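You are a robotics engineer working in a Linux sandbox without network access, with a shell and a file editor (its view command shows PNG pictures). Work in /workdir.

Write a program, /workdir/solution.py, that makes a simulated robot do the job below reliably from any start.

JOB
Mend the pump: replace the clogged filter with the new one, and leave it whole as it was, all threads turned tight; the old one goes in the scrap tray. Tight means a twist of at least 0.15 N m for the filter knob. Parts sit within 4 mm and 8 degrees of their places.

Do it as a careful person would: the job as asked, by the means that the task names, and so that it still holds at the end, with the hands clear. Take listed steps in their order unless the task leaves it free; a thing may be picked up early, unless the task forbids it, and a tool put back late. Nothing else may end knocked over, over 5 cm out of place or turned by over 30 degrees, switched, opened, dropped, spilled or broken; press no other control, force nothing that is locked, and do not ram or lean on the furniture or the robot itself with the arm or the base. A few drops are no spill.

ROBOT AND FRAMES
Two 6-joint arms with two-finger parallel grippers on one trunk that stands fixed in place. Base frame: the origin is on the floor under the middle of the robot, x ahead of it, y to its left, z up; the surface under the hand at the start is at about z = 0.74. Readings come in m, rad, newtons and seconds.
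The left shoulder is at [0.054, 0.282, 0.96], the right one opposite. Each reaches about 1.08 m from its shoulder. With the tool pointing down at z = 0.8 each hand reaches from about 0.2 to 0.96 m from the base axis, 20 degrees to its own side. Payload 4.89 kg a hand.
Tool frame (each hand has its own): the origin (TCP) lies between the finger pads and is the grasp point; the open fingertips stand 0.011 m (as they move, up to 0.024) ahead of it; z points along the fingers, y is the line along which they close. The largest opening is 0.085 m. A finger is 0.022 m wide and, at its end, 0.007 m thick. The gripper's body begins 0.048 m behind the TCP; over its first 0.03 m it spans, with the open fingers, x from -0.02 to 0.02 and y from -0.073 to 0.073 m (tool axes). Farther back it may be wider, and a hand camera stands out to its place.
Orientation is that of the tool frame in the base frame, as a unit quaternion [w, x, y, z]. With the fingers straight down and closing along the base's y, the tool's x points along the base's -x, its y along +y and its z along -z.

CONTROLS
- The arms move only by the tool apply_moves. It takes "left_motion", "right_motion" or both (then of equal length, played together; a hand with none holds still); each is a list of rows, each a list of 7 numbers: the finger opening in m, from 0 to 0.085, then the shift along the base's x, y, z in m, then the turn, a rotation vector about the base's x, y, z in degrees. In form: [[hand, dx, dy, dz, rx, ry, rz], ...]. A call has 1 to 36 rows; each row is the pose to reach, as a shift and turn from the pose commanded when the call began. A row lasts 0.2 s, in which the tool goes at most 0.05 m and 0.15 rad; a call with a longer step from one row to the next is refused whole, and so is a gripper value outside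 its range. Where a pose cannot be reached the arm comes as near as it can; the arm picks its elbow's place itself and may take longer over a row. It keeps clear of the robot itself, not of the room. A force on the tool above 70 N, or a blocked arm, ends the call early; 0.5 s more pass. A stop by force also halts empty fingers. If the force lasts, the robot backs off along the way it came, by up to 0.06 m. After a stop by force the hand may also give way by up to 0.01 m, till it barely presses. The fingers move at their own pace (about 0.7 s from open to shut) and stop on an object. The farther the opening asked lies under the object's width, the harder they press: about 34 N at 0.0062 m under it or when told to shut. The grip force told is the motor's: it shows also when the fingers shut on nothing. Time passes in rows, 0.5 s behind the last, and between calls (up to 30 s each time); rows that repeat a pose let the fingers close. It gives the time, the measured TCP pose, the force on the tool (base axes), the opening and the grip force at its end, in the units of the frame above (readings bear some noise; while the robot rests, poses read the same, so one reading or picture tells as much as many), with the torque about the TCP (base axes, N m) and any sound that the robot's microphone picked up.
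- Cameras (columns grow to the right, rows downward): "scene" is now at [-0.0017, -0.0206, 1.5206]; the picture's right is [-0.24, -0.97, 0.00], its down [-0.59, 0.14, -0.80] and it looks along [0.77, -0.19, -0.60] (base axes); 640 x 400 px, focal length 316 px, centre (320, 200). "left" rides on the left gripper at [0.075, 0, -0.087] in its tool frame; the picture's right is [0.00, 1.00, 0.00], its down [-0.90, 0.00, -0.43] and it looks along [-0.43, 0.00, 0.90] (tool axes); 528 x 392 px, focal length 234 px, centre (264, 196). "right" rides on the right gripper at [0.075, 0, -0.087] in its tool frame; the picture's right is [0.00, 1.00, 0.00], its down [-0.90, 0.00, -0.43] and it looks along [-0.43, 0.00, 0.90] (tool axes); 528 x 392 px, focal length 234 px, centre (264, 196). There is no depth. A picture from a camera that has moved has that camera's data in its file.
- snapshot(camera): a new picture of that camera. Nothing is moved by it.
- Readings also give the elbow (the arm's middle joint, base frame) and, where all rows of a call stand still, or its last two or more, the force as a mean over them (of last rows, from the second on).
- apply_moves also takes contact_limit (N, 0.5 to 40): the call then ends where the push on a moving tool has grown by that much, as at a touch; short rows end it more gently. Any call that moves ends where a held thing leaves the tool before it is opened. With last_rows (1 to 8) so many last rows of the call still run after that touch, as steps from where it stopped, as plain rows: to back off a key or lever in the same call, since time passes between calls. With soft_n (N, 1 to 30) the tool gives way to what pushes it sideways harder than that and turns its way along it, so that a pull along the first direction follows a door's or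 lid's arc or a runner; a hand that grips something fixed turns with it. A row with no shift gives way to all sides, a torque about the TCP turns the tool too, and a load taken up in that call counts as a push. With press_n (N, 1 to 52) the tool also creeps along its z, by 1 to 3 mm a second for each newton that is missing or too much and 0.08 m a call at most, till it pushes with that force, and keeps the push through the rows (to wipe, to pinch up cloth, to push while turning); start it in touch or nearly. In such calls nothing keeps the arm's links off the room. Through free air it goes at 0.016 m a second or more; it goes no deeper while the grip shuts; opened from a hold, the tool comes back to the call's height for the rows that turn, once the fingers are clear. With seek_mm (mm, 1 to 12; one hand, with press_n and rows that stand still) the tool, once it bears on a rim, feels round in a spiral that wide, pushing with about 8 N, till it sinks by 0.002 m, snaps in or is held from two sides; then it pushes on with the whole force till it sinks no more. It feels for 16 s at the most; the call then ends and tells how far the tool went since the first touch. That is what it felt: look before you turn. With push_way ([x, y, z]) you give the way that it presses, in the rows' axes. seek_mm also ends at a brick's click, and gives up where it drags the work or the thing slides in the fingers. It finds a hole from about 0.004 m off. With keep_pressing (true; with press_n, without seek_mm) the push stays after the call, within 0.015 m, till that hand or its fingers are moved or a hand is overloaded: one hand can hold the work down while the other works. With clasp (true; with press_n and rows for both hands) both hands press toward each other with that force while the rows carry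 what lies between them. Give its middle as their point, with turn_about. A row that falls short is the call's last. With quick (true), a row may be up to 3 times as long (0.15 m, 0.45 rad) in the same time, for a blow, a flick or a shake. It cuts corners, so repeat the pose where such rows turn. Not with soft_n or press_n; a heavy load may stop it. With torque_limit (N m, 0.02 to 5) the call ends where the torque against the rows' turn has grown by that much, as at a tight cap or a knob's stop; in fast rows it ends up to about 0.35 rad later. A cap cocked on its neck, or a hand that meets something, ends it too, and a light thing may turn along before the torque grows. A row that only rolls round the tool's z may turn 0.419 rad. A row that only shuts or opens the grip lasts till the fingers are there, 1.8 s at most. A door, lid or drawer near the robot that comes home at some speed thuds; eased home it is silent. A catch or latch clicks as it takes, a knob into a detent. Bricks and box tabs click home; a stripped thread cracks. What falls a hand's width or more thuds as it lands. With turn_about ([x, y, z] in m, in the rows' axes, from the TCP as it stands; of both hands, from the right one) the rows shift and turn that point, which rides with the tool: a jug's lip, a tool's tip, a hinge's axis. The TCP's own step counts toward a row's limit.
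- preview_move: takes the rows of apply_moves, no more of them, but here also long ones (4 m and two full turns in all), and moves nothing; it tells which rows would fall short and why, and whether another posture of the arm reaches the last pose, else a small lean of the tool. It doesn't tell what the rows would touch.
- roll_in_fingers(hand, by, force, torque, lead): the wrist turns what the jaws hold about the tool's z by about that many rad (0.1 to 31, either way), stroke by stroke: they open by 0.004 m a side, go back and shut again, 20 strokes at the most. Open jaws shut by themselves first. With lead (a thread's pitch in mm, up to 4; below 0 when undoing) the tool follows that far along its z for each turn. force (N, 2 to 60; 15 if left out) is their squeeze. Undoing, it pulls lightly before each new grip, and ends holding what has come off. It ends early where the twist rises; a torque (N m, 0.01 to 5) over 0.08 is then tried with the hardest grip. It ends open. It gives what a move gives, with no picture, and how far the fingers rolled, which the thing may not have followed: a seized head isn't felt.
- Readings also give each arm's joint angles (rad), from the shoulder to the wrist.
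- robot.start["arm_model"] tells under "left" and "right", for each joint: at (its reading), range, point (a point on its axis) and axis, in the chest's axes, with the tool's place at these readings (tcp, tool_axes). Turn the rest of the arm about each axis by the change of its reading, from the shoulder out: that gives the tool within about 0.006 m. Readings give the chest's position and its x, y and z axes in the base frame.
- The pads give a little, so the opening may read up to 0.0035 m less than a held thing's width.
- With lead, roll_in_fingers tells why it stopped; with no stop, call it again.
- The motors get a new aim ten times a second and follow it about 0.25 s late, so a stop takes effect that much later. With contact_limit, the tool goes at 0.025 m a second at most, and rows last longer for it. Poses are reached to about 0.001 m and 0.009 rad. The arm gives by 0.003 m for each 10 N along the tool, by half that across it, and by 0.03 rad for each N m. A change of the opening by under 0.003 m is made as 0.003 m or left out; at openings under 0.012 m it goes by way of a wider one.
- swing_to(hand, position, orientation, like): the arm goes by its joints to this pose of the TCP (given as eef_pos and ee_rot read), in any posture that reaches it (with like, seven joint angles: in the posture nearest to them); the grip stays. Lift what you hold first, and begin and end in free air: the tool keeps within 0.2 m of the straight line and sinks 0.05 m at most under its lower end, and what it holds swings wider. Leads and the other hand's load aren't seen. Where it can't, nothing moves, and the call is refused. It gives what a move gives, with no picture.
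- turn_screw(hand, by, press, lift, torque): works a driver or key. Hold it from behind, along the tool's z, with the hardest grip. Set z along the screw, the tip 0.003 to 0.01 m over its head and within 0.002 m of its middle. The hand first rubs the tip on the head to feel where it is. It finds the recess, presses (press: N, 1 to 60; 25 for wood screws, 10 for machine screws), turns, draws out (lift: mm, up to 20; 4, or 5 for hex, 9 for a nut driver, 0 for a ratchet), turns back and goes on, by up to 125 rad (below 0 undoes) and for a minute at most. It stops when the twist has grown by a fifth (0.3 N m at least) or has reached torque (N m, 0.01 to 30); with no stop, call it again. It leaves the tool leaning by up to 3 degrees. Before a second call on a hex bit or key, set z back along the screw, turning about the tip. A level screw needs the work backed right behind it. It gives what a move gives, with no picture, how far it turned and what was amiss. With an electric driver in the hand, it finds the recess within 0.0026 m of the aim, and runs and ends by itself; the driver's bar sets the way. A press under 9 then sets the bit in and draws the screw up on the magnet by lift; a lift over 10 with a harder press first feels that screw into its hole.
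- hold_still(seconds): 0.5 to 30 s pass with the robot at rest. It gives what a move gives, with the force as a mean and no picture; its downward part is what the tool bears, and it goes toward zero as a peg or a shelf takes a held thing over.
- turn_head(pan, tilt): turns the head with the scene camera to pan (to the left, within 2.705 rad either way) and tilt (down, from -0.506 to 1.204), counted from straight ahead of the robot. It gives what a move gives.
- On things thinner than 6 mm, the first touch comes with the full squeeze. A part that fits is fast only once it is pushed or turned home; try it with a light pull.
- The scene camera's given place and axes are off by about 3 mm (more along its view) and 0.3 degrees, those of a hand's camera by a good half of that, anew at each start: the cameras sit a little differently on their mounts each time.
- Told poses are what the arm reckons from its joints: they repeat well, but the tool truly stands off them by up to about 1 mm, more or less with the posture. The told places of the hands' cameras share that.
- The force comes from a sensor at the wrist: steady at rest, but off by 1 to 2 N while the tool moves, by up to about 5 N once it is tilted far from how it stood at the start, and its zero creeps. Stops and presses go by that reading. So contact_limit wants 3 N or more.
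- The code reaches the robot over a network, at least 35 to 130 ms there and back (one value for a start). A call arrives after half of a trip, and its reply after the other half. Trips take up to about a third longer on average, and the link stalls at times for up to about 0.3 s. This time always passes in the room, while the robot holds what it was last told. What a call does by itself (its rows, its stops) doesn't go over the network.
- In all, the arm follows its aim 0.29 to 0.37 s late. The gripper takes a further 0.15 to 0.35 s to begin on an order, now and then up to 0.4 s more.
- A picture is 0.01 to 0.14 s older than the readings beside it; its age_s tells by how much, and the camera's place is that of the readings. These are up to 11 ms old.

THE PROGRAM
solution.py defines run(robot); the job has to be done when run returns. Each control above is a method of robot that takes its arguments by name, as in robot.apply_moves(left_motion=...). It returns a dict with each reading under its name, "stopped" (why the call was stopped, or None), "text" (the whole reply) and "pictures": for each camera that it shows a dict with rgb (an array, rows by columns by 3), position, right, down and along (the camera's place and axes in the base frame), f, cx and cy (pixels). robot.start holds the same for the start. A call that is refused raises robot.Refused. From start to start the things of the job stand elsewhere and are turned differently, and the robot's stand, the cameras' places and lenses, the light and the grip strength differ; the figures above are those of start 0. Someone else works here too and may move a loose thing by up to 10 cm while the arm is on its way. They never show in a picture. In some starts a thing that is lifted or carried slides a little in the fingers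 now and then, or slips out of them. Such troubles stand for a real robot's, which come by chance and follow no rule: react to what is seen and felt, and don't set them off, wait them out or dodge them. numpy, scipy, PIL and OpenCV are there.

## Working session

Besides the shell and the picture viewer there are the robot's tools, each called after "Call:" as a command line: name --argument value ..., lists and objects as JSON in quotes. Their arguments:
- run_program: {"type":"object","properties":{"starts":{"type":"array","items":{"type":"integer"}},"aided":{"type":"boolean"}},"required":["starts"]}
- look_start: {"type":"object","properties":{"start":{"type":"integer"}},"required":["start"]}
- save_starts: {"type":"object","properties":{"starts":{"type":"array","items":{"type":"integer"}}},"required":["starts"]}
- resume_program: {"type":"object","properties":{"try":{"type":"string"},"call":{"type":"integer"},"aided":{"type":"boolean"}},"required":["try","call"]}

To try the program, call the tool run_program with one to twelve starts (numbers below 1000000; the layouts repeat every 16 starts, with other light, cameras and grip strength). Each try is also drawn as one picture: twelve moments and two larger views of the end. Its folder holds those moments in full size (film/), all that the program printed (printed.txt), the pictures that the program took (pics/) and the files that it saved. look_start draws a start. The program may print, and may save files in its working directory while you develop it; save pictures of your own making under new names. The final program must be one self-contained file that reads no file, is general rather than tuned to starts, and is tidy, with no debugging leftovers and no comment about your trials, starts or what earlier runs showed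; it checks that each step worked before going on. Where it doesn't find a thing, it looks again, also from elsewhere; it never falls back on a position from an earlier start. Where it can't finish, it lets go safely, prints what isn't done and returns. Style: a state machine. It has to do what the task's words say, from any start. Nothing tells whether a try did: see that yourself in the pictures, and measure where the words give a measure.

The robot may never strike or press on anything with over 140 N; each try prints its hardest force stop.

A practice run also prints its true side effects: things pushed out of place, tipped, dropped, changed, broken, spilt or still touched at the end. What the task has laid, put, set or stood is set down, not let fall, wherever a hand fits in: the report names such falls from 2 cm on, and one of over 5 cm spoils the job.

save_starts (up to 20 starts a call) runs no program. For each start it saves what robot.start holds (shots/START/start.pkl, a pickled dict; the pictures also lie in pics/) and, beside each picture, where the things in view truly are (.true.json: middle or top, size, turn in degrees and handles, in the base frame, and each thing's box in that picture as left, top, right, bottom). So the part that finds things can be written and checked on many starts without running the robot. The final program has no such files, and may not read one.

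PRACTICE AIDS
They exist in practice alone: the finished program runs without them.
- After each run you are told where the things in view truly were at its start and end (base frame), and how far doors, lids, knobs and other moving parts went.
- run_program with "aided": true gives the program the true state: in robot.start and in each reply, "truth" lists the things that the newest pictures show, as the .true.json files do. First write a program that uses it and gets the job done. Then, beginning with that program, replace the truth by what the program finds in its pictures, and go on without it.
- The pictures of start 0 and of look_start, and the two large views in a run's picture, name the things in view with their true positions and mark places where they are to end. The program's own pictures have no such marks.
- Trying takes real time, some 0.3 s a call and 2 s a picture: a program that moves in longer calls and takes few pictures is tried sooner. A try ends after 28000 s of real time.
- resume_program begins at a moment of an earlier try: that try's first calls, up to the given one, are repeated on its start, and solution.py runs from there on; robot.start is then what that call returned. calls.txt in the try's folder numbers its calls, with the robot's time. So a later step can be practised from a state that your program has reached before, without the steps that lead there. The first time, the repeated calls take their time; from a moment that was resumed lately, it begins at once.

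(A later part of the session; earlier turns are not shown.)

Call:
run_program --starts '[2,3,4,6,7,8,9,10,11,12,13,14]' --aided true

```text
start 2: the program ran to its end; ended at 161 s after 29 calls; force stops 0; side effects: none; picture: runs/012_start2/film.png
truly, at the start (base frame, m): new filter middle [0.784, 0.14, 0.771], turned -61.0 degrees; filter cage middle [0.731, -0.03, 0.833], turned -90.0 degrees; filter end plate middle [0.731, -0.03, 0.859], turned -90.0 degrees; filter knob middle [0.731, -0.03, 0.875], turned -90.0 degrees; clogged filter middle [0.731, -0.03, 0.831], turned -90.0 degrees; pump scrap top [0.751, -0.215, 0.758], turned -90.0 degrees; scrap tray middle [0.751, -0.215, 0.765], turned -90.0 degrees; bath water pump middle [0.745, -0.03, 0.812], turned -90.0 degrees; slate service board middle [0.731, -0.03, 0.759], turned -90.0 degrees
truly, at the end (base frame, m): new filter middle [0.784, 0.14, 0.771], turned -61.0 degrees; filter cage middle [0.731, -0.031, 0.833], turned -89.0 degrees; filter end plate middle [0.731, -0.03, 0.859], turned -89.0 degrees; filter knob middle [0.593, -0.053, 0.755], turned -91.0 degrees; clogged filter middle [0.731, -0.031, 0.831], turned -89.0 degrees; pump scrap top [0.751, -0.215, 0.758], turned -90.0 degrees; bath water pump middle [0.745, -0.03, 0.812], turned -89.0 degrees; slate service board middle [0.731, -0.03, 0.759], turned -90.0 degrees; scrap tray middle [0.751, -0.215, 0.765], turned -90.0 degrees; pump leaflet middle [0.943, -0.038, 0.873], turned -91.0 degrees
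mmanded pose is now the measured one']
!! SLIDE t 153.1 knob [ 51.4  32.8 135.8] tilt 94 at [0.594, -0.066, 0.755] tcp [ 0.6439 -0.0306  0.9103] w 0.0128 0.1
!! LOST knob {'name': 'filter knob', 'centre': [0.594, -0.066, 0.755], 'size': [0.03, 0.03, 0.018], 'yaw': 85.0, 'tilt': 94, 'foot_top_z': [0.735, 0.776]}
!! MOVED t 154.1 knob [ 0.594 -0.066  0.755] -> [ 0.593 -0.053  0.755] tilt 85 right [ 0.6437 -0.0309  0.9294]
!! lies {'name': 'filter knob', 'centre': [0.593, -0.053, 0.755], 'size': [0.03, 0.03, 0.018], 'yaw': -91.0, 'tilt': 85, 'foot_top_z': [0.734, 0.775]}
NOT UPRIGHT knob {'name': 'filter knob', 'centre': [0.593, -0.053, 0.755], 'size': [0.03, 0.03, 0.018], 'yaw': -91.0, 'tilt': 85, 'foot_top_z': [0.734, 0.775]}
gave up
{'knob': ([0.593, -0.053, 0.755], 85), 'plate': ([0.731, -0.03, 0.859], 0), 'cage': ([0.731, -0.031, 0.833], 0), 'old': ([0.731, -0.031, 0.831], 0), 'new': ([0.784, 0.14, 0.771], 0), 'tray': ([0.751, -0.215, 0.765], 0), 'pump': ([0.745, -0.03, 0.812], 0)}

start 3: the program ran to its end; ended at 374 s after 194 calls; force stops 0; side effects: none; picture: runs/012_start3/film.png
truly, at the start (base frame, m): new filter middle [0.896, 0.093, 0.771], turned 16.0 degrees; filter cage middle [0.831, -0.03, 0.833], turned -90.0 degrees; filter end plate middle [0.831, -0.03, 0.859], turned -90.0 degrees; filter knob middle [0.831, -0.03, 0.875], turned -90.0 degrees; pump scrap top [0.851, -0.215, 0.758], turned -90.0 degrees; scrap tray middle [0.851, -0.215, 0.765], turned -90.0 degrees
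truly, at the end (base frame, m): new filter middle [0.831, -0.03, 0.831], turned 22.0 degrees; filter cage middle [0.832, -0.03, 0.833], turned -87.0 degrees; filter end plate middle [0.832, -0.03, 0.859], turned -91.0 degrees; filter knob middle [0.831, -0.03, 0.879], turned 150.0 degrees; clogged filter middle [0.852, -0.215, 0.775], turned -89.0 degrees; pump scrap top [0.851, -0.215, 0.758], turned -90.0 degrees; bath water pump middle [0.845, -0.03, 0.812], turned -91.0 degrees; slate service board middle [0.831, -0.03, 0.759], turned -90.0 degrees; scrap tray middle [0.851, -0.215, 0.765], turned -90.0 degrees; pump leaflet middle [1.041, -0.03, 0.873], turned -90.0 degrees
 is held from two sides; the commanded pose is now t']
seek cage t 307.8 [ 0.8309 -0.0302  0.8515] [ 0.831 -0.03   0.814] [0.0, 0.5, 1.6]
plan plate ('right', np.float64(0.0), np.float64(0.0), np.float64(0.073), np.float64(0.111), np.float64(0.039))
gripped plate t 318.4 0.026 38.2 [0.5, 0.0, 1.0]
down plate t 326.9 [ 0.831  -0.03    0.8865] [ 0.832 -0.03   0.858] 0 [0.0, 0.1, 0.6]
seek plate t 344.6 [ 0.8278 -0.0299  0.8808] [ 0.828 -0.03   0.852] [1.6, -2.1, 6.4]
plan knob ('right', np.float64(0.0), np.float64(0.0), np.float64(0.063), np.float64(0.161), np.float64(0.04))
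gripped knob t 355.5 0.03 35.4 [0.5, -0.4, 3.3]
correct [ 0.001 -0.001 -0.   ]
down knob t 363.8 [ 0.831  -0.0302  0.894 ] [ 0.831 -0.03   0.87 ] 0 [0.4, -0.4, 1.3]
{'knob': ([0.831, -0.03, 0.879], 0), 'plate': ([0.832, -0.03, 0.859], 0), 'cage': ([0.832, -0.03, 0.833], 0), 'old': ([0.852, -0.215, 0.775], 0), 'new': ([0.831, -0.03, 0.831], 0), 'tray': ([0.851, -0.215, 0.765], 0), 'pump': ([0.845, -0.03, 0.812], 0)}

start 4: the program ran to its end; ended at 295 s after 127 calls; force stops 0; side effects: none; picture: runs/012_start4/film.png
truly, at the start (base frame, m): new filter middle [0.837, 0.256, 0.771], turned -136.0 degrees; filter cage middle [0.781, 0.07, 0.833], turned -90.0 degrees; filter end plate middle [0.781, 0.07, 0.859], turned -90.0 degrees; filter knob middle [0.781, 0.07, 0.875], turned -90.0 degrees; clogged filter middle [0.781, 0.07, 0.831], turned -90.0 degrees; pump scrap top [0.801, -0.115, 0.758], turned -90.0 degrees; scrap tray middle [0.801, -0.115, 0.765], turned -90.0 degrees; small yellow t-shirt middle [0.899, -0.351, 0.772], its own corners (two of the hem, then the upper outer ends) [[0.82, -0.356, 0.741], [0.892, -0.347, 0.741], [0.948, -0.449, 0.741], [0.844, -0.274, 0.741]], the middle of its top edge [0.983, -0.373, 0.745], 20% lying open; bath water pump middle [0.795, 0.07, 0.812], turned -90.0 degrees
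truly, at the end (base frame, m): new filter middle [0.78, 0.07, 0.831], turned -136.0 degrees; filter cage middle [0.78, 0.07, 0.833], turned -90.0 degrees; filter end plate middle [0.78, 0.07, 0.859], turned -90.0 degrees; filter knob middle [0.78, 0.07, 0.879], turned 149.0 degrees; clogged filter middle [0.801, -0.115, 0.775], turned -90.0 degrees; pump scrap top [0.801, -0.115, 0.758], turned -90.0 degrees; bath water pump middle [0.794, 0.07, 0.812], turned -90.0 degrees; slate service board middle [0.781, 0.07, 0.759], turned -90.0 degrees; scrap tray middle [0.801, -0.115, 0.765], turned -90.0 degrees; pump leaflet middle [0.994, 0.052, 0.873], turned -89.0 degrees
4.4 [0.5, -0.1, 1.3]
!! MOVED t 251.1 cage [0.636 0.16  0.759] -> [0.636 0.16  0.774] tilt 0 left [0.6375 0.1597 0.8218]
!! STILL STUCK
!! MOVED t 253.4 cage [0.636 0.16  0.774] -> [0.636 0.16  0.901] tilt 0 left [0.6372 0.1599 0.9483]
!! MOVED t 257.0 cage [0.636 0.16  0.901] -> [0.78  0.07  0.901] tilt 0 left [0.7811 0.07   0.9484]
!! MOVED t 263.0 cage [0.78  0.07  0.901] -> [0.78  0.07  0.833] tilt 0 left [0.7811 0.0702 0.8804]
down plate t 263.0 [0.7811 0.0702 0.8804] [0.78  0.07  0.852] 0 [0.5, -0.5, 1.8]
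plan knob ('left', np.float64(0.0), np.float64(0.0), np.float64(0.063), np.float64(0.223), np.float64(0.101))
gripped knob t 274.8 0.03 42.6 [0.8, 0.1, 1.5]
down knob t 283.0 [0.7806 0.0699 0.8958] [0.781 0.07  0.87 ] 0 [1.3, -0.1, 1.7]
{'knob': ([0.78, 0.07, 0.879], 0), 'plate': ([0.78, 0.07, 0.859], 0), 'cage': ([0.78, 0.07, 0.833], 0), 'old': ([0.801, -0.115, 0.775], 0), 'new': ([0.78, 0.07, 0.831], 0), 'tray': ([0.801, -0.115, 0.765], 0), 'pump': ([0.794, 0.07, 0.812], 0)}

start 6: the program ran to its end; ended at 338 s after 179 calls; force stops 0; side effects: none; picture: runs/012_start6/film.png
truly, at the start (base frame, m): new filter middle [0.853, 0.223, 0.771], turned 165.0 degrees; filter cage middle [0.831, 0.02, 0.833], turned -90.0 degrees; filter end plate middle [0.831, 0.02, 0.859], turned -90.0 degrees; filter knob middle [0.831, 0.02, 0.875], turned -90.0 degrees; clogged filter middle [0.831, 0.02, 0.831], turned -90.0 degrees; pump scrap top [0.851, -0.165, 0.758], turned -90.0 degrees; scrap tray middle [0.851, -0.165, 0.765], turned -90.0 degrees
truly, at the end (base frame, m): new filter middle [0.832, 0.019, 0.831], turned 149.0 degrees; filter cage middle [0.831, 0.019, 0.833], turned -90.0 degrees; filter end plate middle [0.831, 0.019, 0.859], turned -105.0 degrees; filter knob middle [0.831, 0.02, 0.879], turned 150.0 degrees; clogged filter middle [0.851, -0.165, 0.775], turned -89.0 degrees; pump scrap top [0.851, -0.165, 0.758], turned -90.0 degrees; bath water pump middle [0.845, 0.019, 0.812], turned -91.0 degrees; slate service board middle [0.831, 0.02, 0.759], turned -90.0 degrees; scrap tray middle [0.851, -0.165, 0.765], turned -90.0 degrees; pump leaflet middle [1.042, 0.046, 0.873], turned -90.0 degrees
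ft [0.8311 0.0202 0.8975]
plan cage ('left', np.float64(0.0), np.float64(0.0), np.float64(0.077), np.float64(0.106), np.float64(0.033))
gripped cage t 279.4 0.0468 22.7 [0.1, 0.7, -0.1]
down cage t 291.1 [0.831  0.0199 0.851 ] [0.83  0.02  0.814] 0 [0.5, 0.4, 1.0]
plan plate ('left', np.float64(0.0), np.float64(0.0), np.float64(0.073), np.float64(0.199), np.float64(0.035))
gripped plate t 301.9 0.0252 29.9 [0.1, 0.3, 0.2]
down plate t 311.3 [0.8315 0.0204 0.8804] [0.832 0.02  0.852] 0 [0.2, -0.1, 0.6]
plan knob ('left', np.float64(0.0), np.float64(0.0), np.float64(0.063), np.float64(0.157), np.float64(0.035))
gripped knob t 321.9 0.03 30.4 [-0.1, -0.2, -0.1]
down knob t 329.6 [0.8305 0.0197 0.8955] [0.831 0.02  0.87 ] 0 [0.4, 0.0, 0.5]
{'knob': ([0.831, 0.02, 0.879], 0), 'plate': ([0.831, 0.019, 0.859], 0), 'cage': ([0.831, 0.019, 0.833], 0), 'old': ([0.851, -0.165, 0.775], 0), 'new': ([0.832, 0.019, 0.831], 0), 'tray': ([0.851, -0.165, 0.765], 0), 'pump': ([0.845, 0.019, 0.812], 0)}

start 7: the program ran to its end; ended at 332 s after 163 calls; force stops 0; side effects: none; picture: runs/012_start7/film.png
truly, at the start (base frame, m): new filter middle [0.811, 0.199, 0.771], turned -117.0 degrees; filter cage middle [0.781, 0.02, 0.833], turned -90.0 degrees; filter end plate middle [0.781, 0.02, 0.859], turned -90.0 degrees; filter knob middle [0.781, 0.02, 0.875], turned -90.0 degrees; clogged filter middle [0.781, 0.02, 0.831], turned -90.0 degrees; pump scrap top [0.801, -0.165, 0.758], turned -90.0 degrees; scrap tray middle [0.801, -0.165, 0.765], turned -90.0 degrees; bath water pump middle [0.795, 0.02, 0.812], turned -90.0 degrees
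truly, at the end (base frame, m): new filter middle [0.781, 0.02, 0.831], turned -115.0 degrees; filter cage middle [0.782, 0.02, 0.833], turned -89.0 degrees; filter end plate middle [0.782, 0.02, 0.859], turned -89.0 degrees; filter knob middle [0.781, 0.02, 0.879], turned 149.0 degrees; clogged filter middle [0.801, -0.165, 0.775], turned -89.0 degrees; pump scrap top [0.801, -0.165, 0.758], turned -90.0 degrees; bath water pump middle [0.795, 0.02, 0.812], turned -90.0 degrees; slate service board middle [0.781, 0.02, 0.759], turned -90.0 degrees; scrap tray middle [0.801, -0.165, 0.765], turned -90.0 degrees; pump leaflet middle [0.994, 0.018, 0.873], turned -91.0 degrees
age ('left', np.float64(0.0), np.float64(0.0), np.float64(0.076), np.float64(0.143), np.float64(0.076))
gripped cage t 268.7 0.0468 21.9 [0.1, 0.1, -0.1]
down cage t 280.7 [0.7814 0.0203 0.8512] [0.781 0.02  0.814] 0 [-0.5, 0.3, 0.5]
plan plate ('left', np.float64(0.0), np.float64(0.0), np.float64(0.073), np.float64(0.241), np.float64(0.078))
gripped plate t 292.0 0.026 36.7 [-0.8, 0.3, -0.3]
correct [ 0.001  0.001 -0.   ]
down plate t 302.3 [0.7819 0.0205 0.8799] [0.782 0.02  0.852] 0 [-0.7, -0.1, 0.7]
plan knob ('left', np.float64(0.0), np.float64(0.0), np.float64(0.063), np.float64(0.197), np.float64(0.079))
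gripped knob t 313.1 0.03 34.5 [-0.5, 0.1, -0.3]
down knob t 320.9 [0.7806 0.02   0.896 ] [0.781 0.02  0.87 ] 0 [-1.0, -0.1, -0.1]
{'knob': ([0.781, 0.02, 0.879], 0), 'plate': ([0.782, 0.02, 0.859], 0), 'cage': ([0.782, 0.02, 0.833], 0), 'old': ([0.801, -0.165, 0.775], 0), 'new': ([0.781, 0.02, 0.831], 0), 'tray': ([0.801, -0.165, 0.765], 0), 'pump': ([0.795, 0.02, 0.812], 0)}

start 8: the program ran to its end; ended at 302 s after 129 calls; force stops 0; side effects: none; picture: runs/012_start8/film.png
truly, at the start (base frame, m): new filter middle [0.894, 0.153, 0.771], turned -143.0 degrees; filter cage middle [0.831, 0.02, 0.833], turned -90.0 degrees; filter end plate middle [0.831, 0.02, 0.859], turned -90.0 degrees; filter knob middle [0.831, 0.02, 0.875], turned -90.0 degrees; clogged filter middle [0.831, 0.02, 0.831], turned -90.0 degrees; pump scrap top [0.851, -0.165, 0.758], turned -90.0 degrees; scrap tray middle [0.851, -0.165, 0.765], turned -90.0 degrees
truly, at the end (base frame, m): new filter middle [0.831, 0.021, 0.831], turned -143.0 degrees; filter cage middle [0.831, 0.021, 0.833], turned -90.0 degrees; filter end plate middle [0.83, 0.02, 0.859], turned -90.0 degrees; filter knob middle [0.831, 0.02, 0.879], turned 150.0 degrees; clogged filter middle [0.851, -0.165, 0.775], turned -87.0 degrees; pump scrap top [0.851, -0.165, 0.758], turned -90.0 degrees; bath water pump middle [0.845, 0.02, 0.812], turned -90.0 degrees; slate service board middle [0.831, 0.02, 0.759], turned -90.0 degrees; scrap tray middle [0.851, -0.165, 0.765], turned -90.0 degrees; pump leaflet middle [1.042, -0.073, 0.873], turned -89.0 degrees
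-0.6, -1.0]
!! MOVED t 259.2 cage [0.686 0.11  0.759] -> [0.686 0.11  0.774] tilt 0 left [0.6862 0.1102 0.8217]
!! STILL STUCK
!! MOVED t 261.6 cage [0.686 0.11  0.774] -> [0.686 0.11  0.901] tilt 0 left [0.6856 0.1103 0.9486]
!! MOVED t 264.4 cage [0.686 0.11  0.901] -> [0.831 0.02  0.9  ] tilt 0 left [0.8312 0.0202 0.9482]
!! MOVED t 270.4 cage [0.831 0.02  0.9  ] -> [0.831 0.02  0.833] tilt 0 left [0.8312 0.0196 0.8807]
down plate t 270.4 [0.8312 0.0196 0.8807] [0.831 0.02  0.852] 0 [0.0, -0.1, -0.1]
plan knob ('left', np.float64(0.0), np.float64(0.0), np.float64(0.063), np.float64(0.156), np.float64(0.035))
gripped knob t 282.5 0.03 23.3 [0.3, -0.8, 0.3]
down knob t 290.9 [0.831  0.0203 0.8953] [0.831 0.02  0.87 ] 0 [-0.3, -0.9, -0.1]
{'knob': ([0.831, 0.02, 0.879], 0), 'plate': ([0.83, 0.02, 0.859], 0), 'cage': ([0.831, 0.021, 0.833], 0), 'old': ([0.851, -0.165, 0.775], 0), 'new': ([0.831, 0.021, 0.831], 0), 'tray': ([0.851, -0.165, 0.765], 0), 'pump': ([0.845, 0.02, 0.812], 0)}

start 9: the program ran to its end; ended at 277 s after 130 calls; force stops 0; side effects: none; picture: runs/012_start9/film.png
truly, at the start (base frame, m): new filter middle [0.819, 0.04, 0.771], turned 85.0 degrees; filter cage middle [0.781, -0.03, 0.833], turned -90.0 degrees; filter end plate middle [0.781, -0.03, 0.859], turned -90.0 degrees; filter knob middle [0.781, -0.03, 0.875], turned -90.0 degrees; clogged filter middle [0.781, -0.03, 0.831], turned -90.0 degrees; pump scrap top [0.801, -0.215, 0.758], turned -90.0 degrees; bath water pump middle [0.795, -0.03, 0.812], turned -90.0 degrees
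truly, at the end (base frame, m): new filter middle [0.78, -0.03, 0.831], turned 175.0 degrees; filter cage middle [0.636, 0.061, 0.759], turned -90.0 degrees; filter end plate middle [0.781, -0.03, 0.855], turned -90.0 degrees; filter knob middle [0.781, -0.03, 0.879], turned 150.0 degrees; clogged filter middle [0.801, -0.214, 0.775], turned -90.0 degrees; pump scrap top [0.801, -0.215, 0.758], turned -90.0 degrees; bath water pump middle [0.795, -0.03, 0.812], turned -90.0 degrees; slate service board middle [0.781, -0.03, 0.759], turned -90.0 degrees; scrap tray middle [0.801, -0.215, 0.765], turned -90.0 degrees; pump leaflet middle [0.996, 0.031, 0.873], turned -91.0 degrees
0.0301  0.9006] [ 0.783 -0.03   0.863] 8 [0.5, 0.3, 0.1]
down new t 226.5 [ 0.7765 -0.0299  0.9   ] [ 0.783 -0.03   0.863] 9 [0.1, 0.6, -0.3]
!! MOVED t 228.0 new [ 0.783 -0.03   0.88 ] -> [ 0.78  -0.03   0.831] tilt 0 left [ 0.7765 -0.0299  0.9001]
plan plate ('right', np.float64(0.0), np.float64(0.0), np.float64(0.077), np.float64(0.15), np.float64(0.083))
gripped plate t 243.1 0.026 41.0 [0.3, -0.3, 0.1]
down plate t 251.5 [ 0.7809 -0.0297  0.8783] [ 0.781 -0.03   0.849] 0 [0.3, -0.4, 0.0]
plan knob ('right', np.float64(0.0), np.float64(0.0), np.float64(0.063), np.float64(0.202), np.float64(0.083))
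gripped knob t 262.1 0.0301 37.9 [0.3, -0.7, 0.2]
down knob t 269.6 [ 0.7804 -0.0303  0.8958] [ 0.781 -0.03   0.87 ] 0 [-0.4, -0.4, 0.7]
{'knob': ([0.781, -0.03, 0.879], 0), 'plate': ([0.781, -0.03, 0.855], 0), 'cage': ([0.636, 0.061, 0.759], 0), 'old': ([0.801, -0.214, 0.775], 0), 'new': ([0.78, -0.03, 0.831], 0), 'tray': ([0.801, -0.215, 0.765], 0), 'pump': ([0.795, -0.03, 0.812], 0)}

start 10: the program ran to its end; ended at 279 s after 125 calls; force stops 0; side effects: none; picture: runs/012_start10/film.png
truly, at the start (base frame, m): new filter middle [0.805, 0.042, 0.771], turned -112.0 degrees; filter cage middle [0.731, -0.03, 0.833], turned -90.0 degrees; filter end plate middle [0.731, -0.03, 0.859], turned -90.0 degrees; filter knob middle [0.731, -0.03, 0.875], turned -90.0 degrees; clogged filter middle [0.731, -0.03, 0.831], turned -90.0 degrees; pump scrap top [0.751, -0.215, 0.758], turned -90.0 degrees; scrap tray middle [0.751, -0.215, 0.765], turned -90.0 degrees; bath water pump middle [0.745, -0.03, 0.812], turned -90.0 degrees; slate service board middle [0.731, -0.03, 0.759], turned -90.0 degrees
truly, at the end (base frame, m): new filter middle [0.732, -0.031, 0.831], turned 21.0 degrees; filter cage middle [0.731, -0.031, 0.833], turned -90.0 degrees; filter end plate middle [0.731, -0.031, 0.859], turned -90.0 degrees; filter knob middle [0.731, -0.031, 0.879], turned 150.0 degrees; clogged filter middle [0.751, -0.215, 0.775], turned -88.0 degrees; pump scrap top [0.751, -0.215, 0.758], turned -90.0 degrees; bath water pump middle [0.745, -0.031, 0.812], turned -90.0 degrees; slate service board middle [0.731, -0.03, 0.759], turned -90.0 degrees; scrap tray middle [0.751, -0.215, 0.765], turned -90.0 degrees; pump leaflet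 middle [0.946, -0.02, 0.873], turned -89.0 degrees
 0.06  0.759] -> [0.586 0.06  0.774] tilt 0 right [0.586  0.0598 0.8214]
!! STILL STUCK
!! MOVED t 240.3 cage [0.586 0.06  0.774] -> [0.585 0.06  0.901] tilt 0 right [0.5856 0.0595 0.9489]
!! MOVED t 242.9 cage [0.585 0.06  0.901] -> [ 0.73  -0.03   0.901] tilt 0 right [ 0.7309 -0.0303  0.9486]
!! MOVED t 248.6 cage [ 0.73  -0.03   0.901] -> [ 0.73  -0.03   0.833] tilt 0 right [ 0.731  -0.03    0.8805]
down plate t 248.6 [ 0.731  -0.03    0.8805] [ 0.73  -0.03   0.852] 0 [-0.5, 0.2, 0.9]
plan knob ('right', np.float64(0.0), np.float64(0.0), np.float64(0.063), np.float64(0.241), np.float64(0.126))
gripped knob t 259.0 0.03 30.7 [-0.1, -0.8, 0.6]
down knob t 266.5 [ 0.7305 -0.0301  0.8955] [ 0.731 -0.03   0.87 ] 0 [-1.0, -0.9, 1.0]
{'knob': ([0.731, -0.031, 0.879], 0), 'plate': ([0.731, -0.031, 0.859], 0), 'cage': ([0.731, -0.031, 0.833], 0), 'old': ([0.751, -0.215, 0.775], 0), 'new': ([0.732, -0.031, 0.831], 0), 'tray': ([0.751, -0.215, 0.765], 0), 'pump': ([0.745, -0.031, 0.812], 0)}

start 11: the program ran to its end; ended at 281 s after 126 calls; force stops 0; side effects: none; picture: runs/012_start11/film.png
truly, at the start (base frame, m): new filter middle [0.852, 0.291, 0.771], turned -99.0 degrees; filter cage middle [0.781, 0.12, 0.833], turned -90.0 degrees; filter end plate middle [0.781, 0.12, 0.859], turned -90.0 degrees; filter knob middle [0.781, 0.12, 0.875], turned -90.0 degrees; clogged filter middle [0.781, 0.12, 0.831], turned -90.0 degrees; pump scrap top [0.801, -0.065, 0.758], turned -90.0 degrees; scrap tray middle [0.801, -0.065, 0.765], turned -90.0 degrees; bath water pump middle [0.795, 0.12, 0.812], turned -90.0 degrees; small yellow t-shirt middle [0.899, -0.301, 0.772], its own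 corners (two of the hem, then the upper outer ends) [[0.82, -0.306, 0.741], [0.892, -0.297, 0.741], [0.948, -0.399, 0.741], [0.844, -0.224, 0.741]], the middle of its top edge [0.983, -0.323, 0.745], 20% lying open; slate service board middle [0.781, 0.12, 0.759], turned -90.0 degrees
truly, at the end (base frame, m): new filter middle [0.782, 0.121, 0.831], turned -99.0 degrees; filter cage middle [0.782, 0.12, 0.833], turned -88.0 degrees; filter end plate middle [0.781, 0.119, 0.859], turned -88.0 degrees; filter knob middle [0.781, 0.12, 0.879], turned 149.0 degrees; clogged filter middle [0.802, -0.065, 0.775], turned -88.0 degrees; pump scrap top [0.801, -0.065, 0.758], turned -90.0 degrees; bath water pump middle [0.795, 0.12, 0.812], turned -90.0 degrees; slate service board middle [0.781, 0.12, 0.759], turned -90.0 degrees; scrap tray middle [0.801, -0.065, 0.765], turned -90.0 degrees; pump leaflet middle [0.998, 0.113, 0.873], turned -91.0 degrees
cage [0.636 0.21  0.759] -> [0.636 0.21  0.774] tilt 0 left [0.6358 0.21   0.8214]
!! STILL STUCK
!! MOVED t 240.3 cage [0.636 0.21  0.774] -> [0.636 0.21  0.901] tilt 0 left [0.6358 0.2101 0.9488]
!! MOVED t 242.9 cage [0.636 0.21  0.901] -> [0.781 0.12  0.901] tilt 0 left [0.7802 0.1202 0.9488]
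!! MOVED t 248.8 cage [0.781 0.12  0.901] -> [0.782 0.12  0.833] tilt 0 left [0.7809 0.1199 0.8806]
down plate t 248.8 [0.7809 0.1199 0.8806] [0.781 0.119 0.852] 0 [0.3, -0.8, 1.1]
plan knob ('left', np.float64(0.0), np.float64(0.0), np.float64(0.063), np.float64(0.247), np.float64(0.121))
gripped knob t 259.9 0.03 32.6 [0.8, -0.8, 0.7]
correct [ 0.001  0.001 -0.   ]
down knob t 268.8 [0.781  0.1207 0.8956] [0.781 0.12  0.87 ] 0 [0.6, -0.6, 0.9]
{'knob': ([0.781, 0.12, 0.879], 0), 'plate': ([0.781, 0.119, 0.859], 0), 'cage': ([0.782, 0.12, 0.833], 0), 'old': ([0.802, -0.065, 0.775], 0), 'new': ([0.782, 0.121, 0.831], 0), 'tray': ([0.801, -0.065, 0.765], 0), 'pump': ([0.795, 0.12, 0.812], 0)}

start 12: the program ran to its end; ended at 343 s after 164 calls; force stops 0; side effects: none; picture: runs/012_start12/film.png
truly, at the start (base frame, m): new filter middle [0.858, 0.143, 0.771], turned -100.0 degrees; filter cage middle [0.781, 0.02, 0.833], turned -90.0 degrees; filter end plate middle [0.781, 0.02, 0.859], turned -90.0 degrees; filter knob middle [0.781, 0.02, 0.875], turned -90.0 degrees; clogged filter middle [0.781, 0.02, 0.831], turned -90.0 degrees; pump scrap top [0.801, -0.165, 0.758], turned -90.0 degrees; scrap tray middle [0.801, -0.165, 0.765], turned -90.0 degrees; bath water pump middle [0.795, 0.02, 0.812], turned -90.0 degrees; slate service board middle [0.781, 0.02, 0.759], turned -90.0 degrees
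truly, at the end (base frame, m): new filter middle [0.78, 0.021, 0.831], turned -103.0 degrees; filter cage middle [0.781, 0.02, 0.833], turned -92.0 degrees; filter end plate middle [0.781, 0.019, 0.859], turned -94.0 degrees; filter knob middle [0.781, 0.02, 0.879], turned 149.0 degrees; clogged filter middle [0.801, -0.165, 0.775], turned -89.0 degrees; pump scrap top [0.801, -0.165, 0.758], turned -90.0 degrees; bath water pump middle [0.795, 0.02, 0.812], turned -91.0 degrees; slate service board middle [0.781, 0.02, 0.759], turned -90.0 degrees; scrap tray middle [0.801, -0.165, 0.765], turned -90.0 degrees; pump leaflet middle [0.996, 0.064, 0.873], turned -89.0 degrees
float64(0.077), np.float64(0.143), np.float64(0.076))
gripped cage t 266.7 0.0468 18.4 [-0.2, -0.2, 0.5]
down cage t 278.4 [0.7811 0.0202 0.8511] [0.78  0.02  0.814] 0 [-0.2, -0.2, 0.9]
plan plate ('left', np.float64(0.0), np.float64(0.0), np.float64(0.073), np.float64(0.242), np.float64(0.078))
gripped plate t 289.5 0.0261 31.3 [-0.4, 0.2, 0.3]
down plate t 298.5 [0.7812 0.0204 0.8866] [0.781 0.021 0.858] 0 [0.0, -0.1, 0.2]
seek plate t 316.3 [0.7816 0.0218 0.8805] [0.781 0.022 0.852] [-0.4, -2.4, 5.0]
plan knob ('left', np.float64(0.0), np.float64(0.0), np.float64(0.063), np.float64(0.196), np.float64(0.079))
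gripped knob t 327.2 0.03 28.4 [-0.2, -0.3, 3.0]
down knob t 335.2 [0.7802 0.0203 0.8938] [0.781 0.02  0.87 ] 0 [-0.2, -0.6, 0.5]
{'knob': ([0.781, 0.02, 0.879], 0), 'plate': ([0.781, 0.019, 0.859], 0), 'cage': ([0.781, 0.02, 0.833], 0), 'old': ([0.801, -0.165, 0.775], 0), 'new': ([0.78, 0.021, 0.831], 0), 'tray': ([0.801, -0.165, 0.765], 0), 'pump': ([0.795, 0.02, 0.812], 0)}

start 13: the program ran to its end; ended at 351 s after 162 calls; force stops 0; side effects: none; picture: runs/012_start13/film.png
truly, at the start (base frame, m): new filter middle [0.838, 0.16, 0.771], turned -4.0 degrees; filter cage middle [0.781, -0.03, 0.833], turned -90.0 degrees; filter end plate middle [0.781, -0.03, 0.859], turned -90.0 degrees; filter knob middle [0.781, -0.03, 0.875], turned -90.0 degrees; clogged filter middle [0.781, -0.03, 0.831], turned -90.0 degrees; pump scrap top [0.801, -0.215, 0.758], turned -90.0 degrees
truly, at the end (base frame, m): new filter middle [0.781, -0.03, 0.831], turned -4.0 degrees; filter cage middle [0.782, -0.03, 0.833], turned -90.0 degrees; filter end plate middle [0.782, -0.03, 0.859], turned -90.0 degrees; filter knob middle [0.781, -0.03, 0.879], turned 150.0 degrees; clogged filter middle [0.801, -0.214, 0.775], turned -89.0 degrees; pump scrap top [0.801, -0.215, 0.758], turned -90.0 degrees; bath water pump middle [0.795, -0.03, 0.812], turned -91.0 degrees; slate service board middle [0.781, -0.03, 0.759], turned -90.0 degrees; scrap tray middle [0.801, -0.215, 0.765], turned -90.0 degrees; pump leaflet middle [0.991, -0.03, 0.873], turned -90.0 degrees
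, 0.3]
plan cage ('right', np.float64(0.0), np.float64(0.0), np.float64(0.077), np.float64(0.246), np.float64(0.08))
gripped cage t 288.6 0.0467 26.4 [-0.1, -0.3, 0.5]
down cage t 300.6 [ 0.7811 -0.03    0.8509] [ 0.782 -0.03   0.814] 0 [0.2, 0.1, 0.7]
plan plate ('right', np.float64(0.0), np.float64(0.0), np.float64(0.073), np.float64(0.15), np.float64(0.083))
gripped plate t 312.1 0.0259 38.5 [0.0, -0.2, 0.4]
down plate t 321.7 [ 0.7813 -0.0301  0.8808] [ 0.781 -0.03   0.852] 0 [-0.3, 0.3, 0.7]
plan knob ('right', np.float64(0.0), np.float64(0.0), np.float64(0.062), np.float64(0.201), np.float64(0.083))
gripped knob t 332.6 0.03 36.0 [0.0, 0.4, 0.9]
down knob t 340.4 [ 0.7806 -0.0302  0.8957] [ 0.781 -0.03   0.87 ] 0 [0.1, 0.2, 1.3]
{'knob': ([0.781, -0.03, 0.879], 0), 'plate': ([0.782, -0.03, 0.859], 0), 'cage': ([0.782, -0.03, 0.833], 0), 'old': ([0.801, -0.214, 0.775], 0), 'new': ([0.781, -0.03, 0.831], 0), 'tray': ([0.801, -0.215, 0.765], 0), 'pump': ([0.795, -0.03, 0.812], 0)}

start 14: the program ran to its end; ended at 159 s after 29 calls; force stops 0; side effects: none; picture: runs/012_start14/film.png
truly, at the start (base frame, m): new filter middle [0.874, -0.121, 0.771], turned 125.0 degrees; filter cage middle [0.831, -0.03, 0.833], turned -90.0 degrees; filter end plate middle [0.831, -0.03, 0.859], turned -90.0 degrees; filter knob middle [0.831, -0.03, 0.875], turned -90.0 degrees; clogged filter middle [0.831, -0.03, 0.831], turned -90.0 degrees; pump scrap top [0.851, -0.215, 0.758], turned -90.0 degrees
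truly, at the end (base frame, m): new filter middle [0.874, -0.121, 0.771], turned 125.0 degrees; filter cage middle [0.831, -0.029, 0.833], turned -90.0 degrees; filter end plate middle [0.831, -0.029, 0.859], turned -90.0 degrees; filter knob middle [0.543, 0.257, 0.749], turned -81.0 degrees; clogged filter middle [0.831, -0.029, 0.831], turned -90.0 degrees; pump scrap top [0.851, -0.215, 0.758], turned -90.0 degrees; bath water pump middle [0.845, -0.03, 0.812], turned -90.0 degrees; slate service board middle [0.831, -0.03, 0.759], turned -90.0 degrees
the commanded pose is now the measured one']
!! SLIDE t 151.4 knob [159.8 144.5 130.2] tilt 97 at [0.529, 0.115, 0.758] tcp [ 0.6864 -0.0296  0.9092] w 0.0047 0.1
!! LOST knob {'name': 'filter knob', 'centre': [0.529, 0.115, 0.758], 'size': [0.03, 0.03, 0.018], 'yaw': 159.0, 'tilt': 97, 'foot_top_z': [0.74, 0.776]}
!! MOVED t 152.3 knob [0.529 0.115 0.758] -> [0.543 0.257 0.749] tilt 180 right [ 0.6866 -0.0301  0.9299]
!! lies {'name': 'filter knob', 'centre': [0.543, 0.257, 0.749], 'size': [0.03, 0.03, 0.018], 'yaw': -81.0, 'tilt': 180, 'foot_top_z': [0.74, 0.758]}
NOT UPRIGHT knob {'name': 'filter knob', 'centre': [0.543, 0.257, 0.749], 'size': [0.03, 0.03, 0.018], 'yaw': -81.0, 'tilt': 180, 'foot_top_z': [0.74, 0.758]}
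gave up
{'knob': ([0.543, 0.257, 0.749], 180), 'plate': ([0.831, -0.029, 0.859], 0), 'cage': ([0.831, -0.029, 0.833], 0), 'old': ([0.831, -0.029, 0.831], 0), 'new': ([0.874, -0.121, 0.771], 0), 'tray': ([0.851, -0.215, 0.765], 0), 'pump': ([0.845, -0.03, 0.812], 0)}
```

```bash
cd /workdir; for R in $(ls -d runs/012*); do echo == $R; grep -E '!!|gave|NOT|Trace|Error|correct|seek|stopped in|feel|felt' $R/printed.txt | grep -v 'MOVED t 1[45].* knob.*0.88[45]' | sed "s/'size.*'yaw'/yaw/; s/'name': //" | cut -c1-170; done
```

```text
== runs/012_start10
!! MOVED t 167.9 cage [ 0.731 -0.031  0.833] -> [ 0.731 -0.031  0.863] tilt 0 right [ 0.7307 -0.0308  0.9101]
!! STUCK
!! MOVED t 169.4 cage [ 0.731 -0.031  0.863] -> [ 0.731 -0.031  0.901] tilt 0 right [ 0.7307 -0.0306  0.9485]
!! STUCK
!! MOVED t 172.0 cage [ 0.731 -0.031  0.901] -> [0.586 0.059 0.901] tilt 0 right [0.5859 0.0593 0.9488]
!! MOVED t 174.1 cage [0.586 0.059 0.901] -> [0.586 0.06  0.774] tilt 0 right [0.585 0.06  0.822]
!! MOVED t 176.3 cage [0.586 0.06  0.774] -> [0.586 0.06  0.759] tilt 0 right [0.5849 0.0601 0.8064]
!! MOVED t 238.2 cage [0.586 0.06  0.759] -> [0.586 0.06  0.774] tilt 0 right [0.586  0.0598 0.8214]
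!! STILL STUCK
!! MOVED t 240.3 cage [0.586 0.06  0.774] -> [0.585 0.06  0.901] tilt 0 right [0.5856 0.0595 0.9489]
!! MOVED t 242.9 cage [0.585 0.06  0.901] -> [ 0.73  -0.03   0.901] tilt 0 right [ 0.7309 -0.0303  0.9486]
!! MOVED t 248.6 cage [ 0.73  -0.03   0.901] -> [ 0.73  -0.03   0.833] tilt 0 right [ 0.731  -0.03    0.8805]
== runs/012_start11
!! MOVED t 169.7 cage [0.781 0.12  0.833] -> [0.781 0.12  0.863] tilt 0 left [0.7806 0.1198 0.9104]
!! STUCK
!! MOVED t 171.3 cage [0.781 0.12  0.863] -> [0.781 0.12  0.901] tilt 0 left [0.7808 0.12   0.9487]
!! STUCK
!! MOVED t 174.0 cage [0.781 0.12  0.901] -> [0.636 0.21  0.901] tilt 0 left [0.6357 0.2101 0.9486]
!! MOVED t 176.1 cage [0.636 0.21  0.901] -> [0.636 0.21  0.774] tilt 0 left [0.6361 0.2098 0.8215]
!! MOVED t 178.4 cage [0.636 0.21  0.774] -> [0.636 0.21  0.759] tilt 0 left [0.6358 0.2098 0.8063]
!! MOVED t 238.0 cage [0.636 0.21  0.759] -> [0.636 0.21  0.774] tilt 0 left [0.6358 0.21   0.8214]
!! STILL STUCK
!! MOVED t 240.3 cage [0.636 0.21  0.774] -> [0.636 0.21  0.901] tilt 0 left [0.6358 0.2101 0.9488]
!! MOVED t 242.9 cage [0.636 0.21  0.901] -> [0.781 0.12  0.901] tilt 0 left [0.7802 0.1202 0.9488]
!! MOVED t 248.8 cage [0.781 0.12  0.901] -> [0.782 0.12  0.833] tilt 0 left [0.7809 0.1199 0.8806]
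correct [ 0.001  0.001 -0.   ]
== runs/012_start12
   t 254.9 ['stopped in row 2 (left hand): it sank and bears again, or is held from two sides; the commanded pose is now th']
seek new t 254.9 [0.7804 0.0194 0.8496] [0.781 0.02  0.814] [0.2, -0.2, 0.8]
seek plate t 316.3 [0.7816 0.0218 0.8805] [0.781 0.022 0.852] [-0.4, -2.4, 5.0]
== runs/012_start13
!! SLIDE t 271.3 new [-0.1  0.5 -2.7] tilt 0 at [0.781, -0.03, 0.831] tcp [ 0.7807 -0.0308  0.8474] w 0.0281 9.9
seek new t 271.3 [ 0.7807 -0.0308  0.8474] [ 0.781 -0.03   0.814] [-0.4, 0.6, 0.3]
== runs/012_start14
   t 151.4 ['heard: thud', 'stopped in row 25 (right hand): the held thing left the tool; the commanded pose is now the measured one']
!! SLIDE t 151.4 knob [159.8 144.5 130.2] tilt 97 at [0.529, 0.115, 0.758] tcp [ 0.6864 -0.0296  0.9092] w 0.0047 0.1
!! LOST knob {'filter knob', 'centre': [0.529, 0.115, 0.758], yaw: 159.0, 'tilt': 97, 'foot_top_z': [0.74, 0.776]}
!! MOVED t 152.3 knob [0.529 0.115 0.758] -> [0.543 0.257 0.749] tilt 180 right [ 0.6866 -0.0301  0.9299]
!! lies {'filter knob', 'centre': [0.543, 0.257, 0.749], yaw: -81.0, 'tilt': 180, 'foot_top_z': [0.74, 0.758]}
NOT UPRIGHT knob {'filter knob', 'centre': [0.543, 0.257, 0.749], yaw: -81.0, 'tilt': 180, 'foot_top_z': [0.74, 0.758]}
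gave up
== runs/012_start2
   t 153.1 ['heard: thud', 'stopped in row 16 (right hand): the held thing left the tool; the commanded pose is now the measured one']
!! SLIDE t 153.1 knob [ 51.4  32.8 135.8] tilt 94 at [0.594, -0.066, 0.755] tcp [ 0.6439 -0.0306  0.9103] w 0.0128 0.1
!! LOST knob {'filter knob', 'centre': [0.594, -0.066, 0.755], yaw: 85.0, 'tilt': 94, 'foot_top_z': [0.735, 0.776]}
!! MOVED t 154.1 knob [ 0.594 -0.066  0.755] -> [ 0.593 -0.053  0.755] tilt 85 right [ 0.6437 -0.0309  0.9294]
!! lies {'filter knob', 'centre': [0.593, -0.053, 0.755], yaw: -91.0, 'tilt': 85, 'foot_top_z': [0.734, 0.775]}
NOT UPRIGHT knob {'filter knob', 'centre': [0.593, -0.053, 0.755], yaw: -91.0, 'tilt': 85, 'foot_top_z': [0.734, 0.775]}
gave up
== runs/012_start3
!! SLIDE t 235.7 new [ 4.6  0.2 14.5] tilt 0 at [0.896, 0.093, 0.771] tcp [0.8904 0.0929 0.8063] w 0.0288 21.1
   t 237.2 ['stopped in row 5 (left hand): the held thing left the tool; the commanded pose is now the measured one']
!! SLIDE t 237.2 new [21.2 -0.2 80.3] tilt 0 at [0.896, 0.093, 0.771] tcp [0.89   0.0931 0.8894] w 0.0256 0.4
!! LOST new {'new filter', 'centre': [0.896, 0.093, 0.771], yaw: 22.0, 'tilt': 0, 'foot_top_z': [0.754, 0.788]}
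!! lies {'new filter', 'centre': [0.896, 0.093, 0.771], yaw: 22.0, 'tilt': 0, 'foot_top_z': [0.754, 0.788]}
correct [-0.002  0.    -0.   ]
   t 272.7 ['stopped in row 2 (left hand): it sank and bears again, or is held from two sides; the commanded pose is now th']
!! SLIDE t 272.7 new [ 1.5  0.6 -0.8] tilt 3 at [0.835, -0.03, 0.832] tcp [ 0.8296 -0.0303  0.8522] w 0.0276 6.2
seek new t 272.7 [ 0.8296 -0.0303  0.8522] [ 0.835 -0.03   0.815] [-1.6, 0.0, 0.9]
!! MOVED t 283.9 cage [ 0.686 -0.12   0.759] -> [ 0.634 -0.082  0.759] tilt 0 right [ 0.6861 -0.1198  0.8225]
   t 307.8 ['stopped in row 2 (right hand): it sank and bears again, or is held from two sides; the commanded pose is now t']
seek cage t 307.8 [ 0.8309 -0.0302  0.8515] [ 0.831 -0.03   0.814] [0.0, 0.5, 1.6]
seek plate t 344.6 [ 0.8278 -0.0299  0.8808] [ 0.828 -0.03   0.852] [1.6, -2.1, 6.4]
correct [ 0.001 -0.001 -0.   ]
== runs/012_start4
!! MOVED t 171.1 cage [0.781 0.07  0.833] -> [0.781 0.07  0.863] tilt 0 left [0.7811 0.0698 0.9107]
!! STUCK
!! MOVED t 172.9 cage [0.781 0.07  0.863] -> [0.781 0.07  0.901] tilt 0 left [0.781  0.07   0.9483]
!! STUCK
!! MOVED t 175.7 cage [0.781 0.07  0.901] -> [0.636 0.16  0.901] tilt 0 left [0.6361 0.1601 0.9481]
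!! MOVED t 177.9 cage [0.636 0.16  0.901] -> [0.637 0.16  0.774] tilt 0 left [0.6364 0.16   0.8217]
!! MOVED t 180.3 cage [0.637 0.16  0.774] -> [0.636 0.16  0.759] tilt 0 left [0.6361 0.1599 0.8063]
!! MOVED t 251.1 cage [0.636 0.16  0.759] -> [0.636 0.16  0.774] tilt 0 left [0.6375 0.1597 0.8218]
!! STILL STUCK
!! MOVED t 253.4 cage [0.636 0.16  0.774] -> [0.636 0.16  0.901] tilt 0 left [0.6372 0.1599 0.9483]
!! MOVED t 257.0 cage [0.636 0.16  0.901] -> [0.78  0.07  0.901] tilt 0 left [0.7811 0.07   0.9484]
!! MOVED t 263.0 cage [0.78  0.07  0.901] -> [0.78  0.07  0.833] tilt 0 left [0.7811 0.0702 0.8804]
== runs/012_start6
!! LOST plate {'filter end plate', 'centre': [0.831, 0.02, 0.889], yaw: -90.0, 'tilt': 0, 'foot_top_z': [0.882, 0.896]}
!! MOVED t 172.8 plate [0.831 0.02  0.889] -> [0.832 0.021 0.859] tilt 0 left [0.8309 0.02   0.93  ]
!! lies {'filter end plate', 'centre': [0.832, 0.021, 0.859], yaw: -104.0, 'tilt': 0, 'foot_top_z': [0.852, 0.866]}
   t 266.1 ['stopped in row 2 (left hand): it sank and bears again, or is held from two sides; the commanded pose is now th']
seek new t 266.1 [0.8312 0.0202 0.8975] [0.831 0.02  0.862] [0.6, 0.7, 1.4]
!! MOVED t 269.9 new [0.831 0.02  0.879] -> [0.83  0.02  0.831] tilt 0 left [0.8311 0.0202 0.8975]
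== runs/012_start7
   t 257.0 ['stopped in row 2 (left hand): it sank and bears again, or is held from two sides; the commanded pose is now th']
seek new t 257.0 [0.7805 0.0205 0.8496] [0.781 0.02  0.814] [-1.1, -0.2, 0.5]
correct [ 0.001  0.001 -0.   ]
== runs/012_start8
!! MOVED t 173.6 cage [0.831 0.02  0.833] -> [0.83  0.02  0.862] tilt 0 left [0.8307 0.0201 0.91  ]
!! STUCK
!! MOVED t 175.4 cage [0.83  0.02  0.862] -> [0.83  0.02  0.901] tilt 0 left [0.8304 0.0201 0.9485]
!! STUCK
!! MOVED t 178.2 cage [0.83  0.02  0.901] -> [0.686 0.111 0.901] tilt 0 left [0.6864 0.1104 0.9484]
!! MOVED t 180.4 cage [0.686 0.111 0.901] -> [0.687 0.11  0.774] tilt 0 left [0.687  0.1095 0.8222]
!! MOVED t 182.9 cage [0.687 0.11  0.774] -> [0.686 0.11  0.759] tilt 0 left [0.6863 0.1093 0.8068]
   t 245.8 ['stopped in row 2 (left hand): it sank and bears again, or is held from two sides; the commanded pose is now th']
seek new t 245.8 [0.8302 0.0197 0.8494] [0.83  0.02  0.814] [0.6, 0.1, 0.2]
!! MOVED t 259.2 cage [0.686 0.11  0.759] -> [0.686 0.11  0.774] tilt 0 left [0.6862 0.1102 0.8217]
!! STILL STUCK
!! MOVED t 261.6 cage [0.686 0.11  0.774] -> [0.686 0.11  0.901] tilt 0 left [0.6856 0.1103 0.9486]
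!! MOVED t 264.4 cage [0.686 0.11  0.901] -> [0.831 0.02  0.9  ] tilt 0 left [0.8312 0.0202 0.9482]
!! MOVED t 270.4 cage [0.831 0.02  0.9  ] -> [0.831 0.02  0.833] tilt 0 left [0.8312 0.0196 0.8807]
== runs/012_start9
!! SLIDE t 151.8 knob [-0.9  1.4  0.1] tilt 2 at [0.636, -0.03, 0.891] tcp [ 0.6354 -0.0306  0.9088] w 0.0301 41.7
!! MOVED t 167.2 cage [ 0.78  -0.03   0.833] -> [ 0.78  -0.03   0.863] tilt 0 right [ 0.7802 -0.0303  0.911 ]
!! STUCK
!! MOVED t 168.7 cage [ 0.78  -0.03   0.863] -> [ 0.78  -0.03   0.901] tilt 0 right [ 0.7799 -0.0299  0.9485]
!! STUCK
!! MOVED t 171.2 cage [ 0.78  -0.03   0.901] -> [0.636 0.061 0.901] tilt 0 right [0.6359 0.0602 0.9486]
!! MOVED t 173.3 cage [0.636 0.061 0.901] -> [0.637 0.06  0.774] tilt 0 right [0.6362 0.0591 0.8218]
!! MOVED t 175.6 cage [0.637 0.06  0.774] -> [0.636 0.06  0.759] tilt 0 right [0.6356 0.0594 0.8067]
!! SLIDE t 220.5 new [-0.4 -0.1  0.1] tilt 3 at [0.782, -0.03, 0.887] tcp [ 0.7752 -0.0299  0.9077] w 0.0279 10.5
   t 224.2 ['stopped in row 2 (left hand): it sank and bears again, or is held from two sides; the commanded pose is now th']
!! SLIDE t 224.2 new [-0.1  0.  -0.9] tilt 8 at [0.783, -0.03, 0.881] tcp [ 0.7765 -0.0301  0.9009] w 0.0276 8.4
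seek new t 224.2 [ 0.7765 -0.0301  0.9009] [ 0.783 -0.03   0.864] [0.0, 0.8, 0.2]
!! MOVED t 228.0 new [ 0.783 -0.03   0.88 ] -> [ 0.78  -0.03   0.831] tilt 0 left [ 0.7765 -0.0299  0.9001]
```

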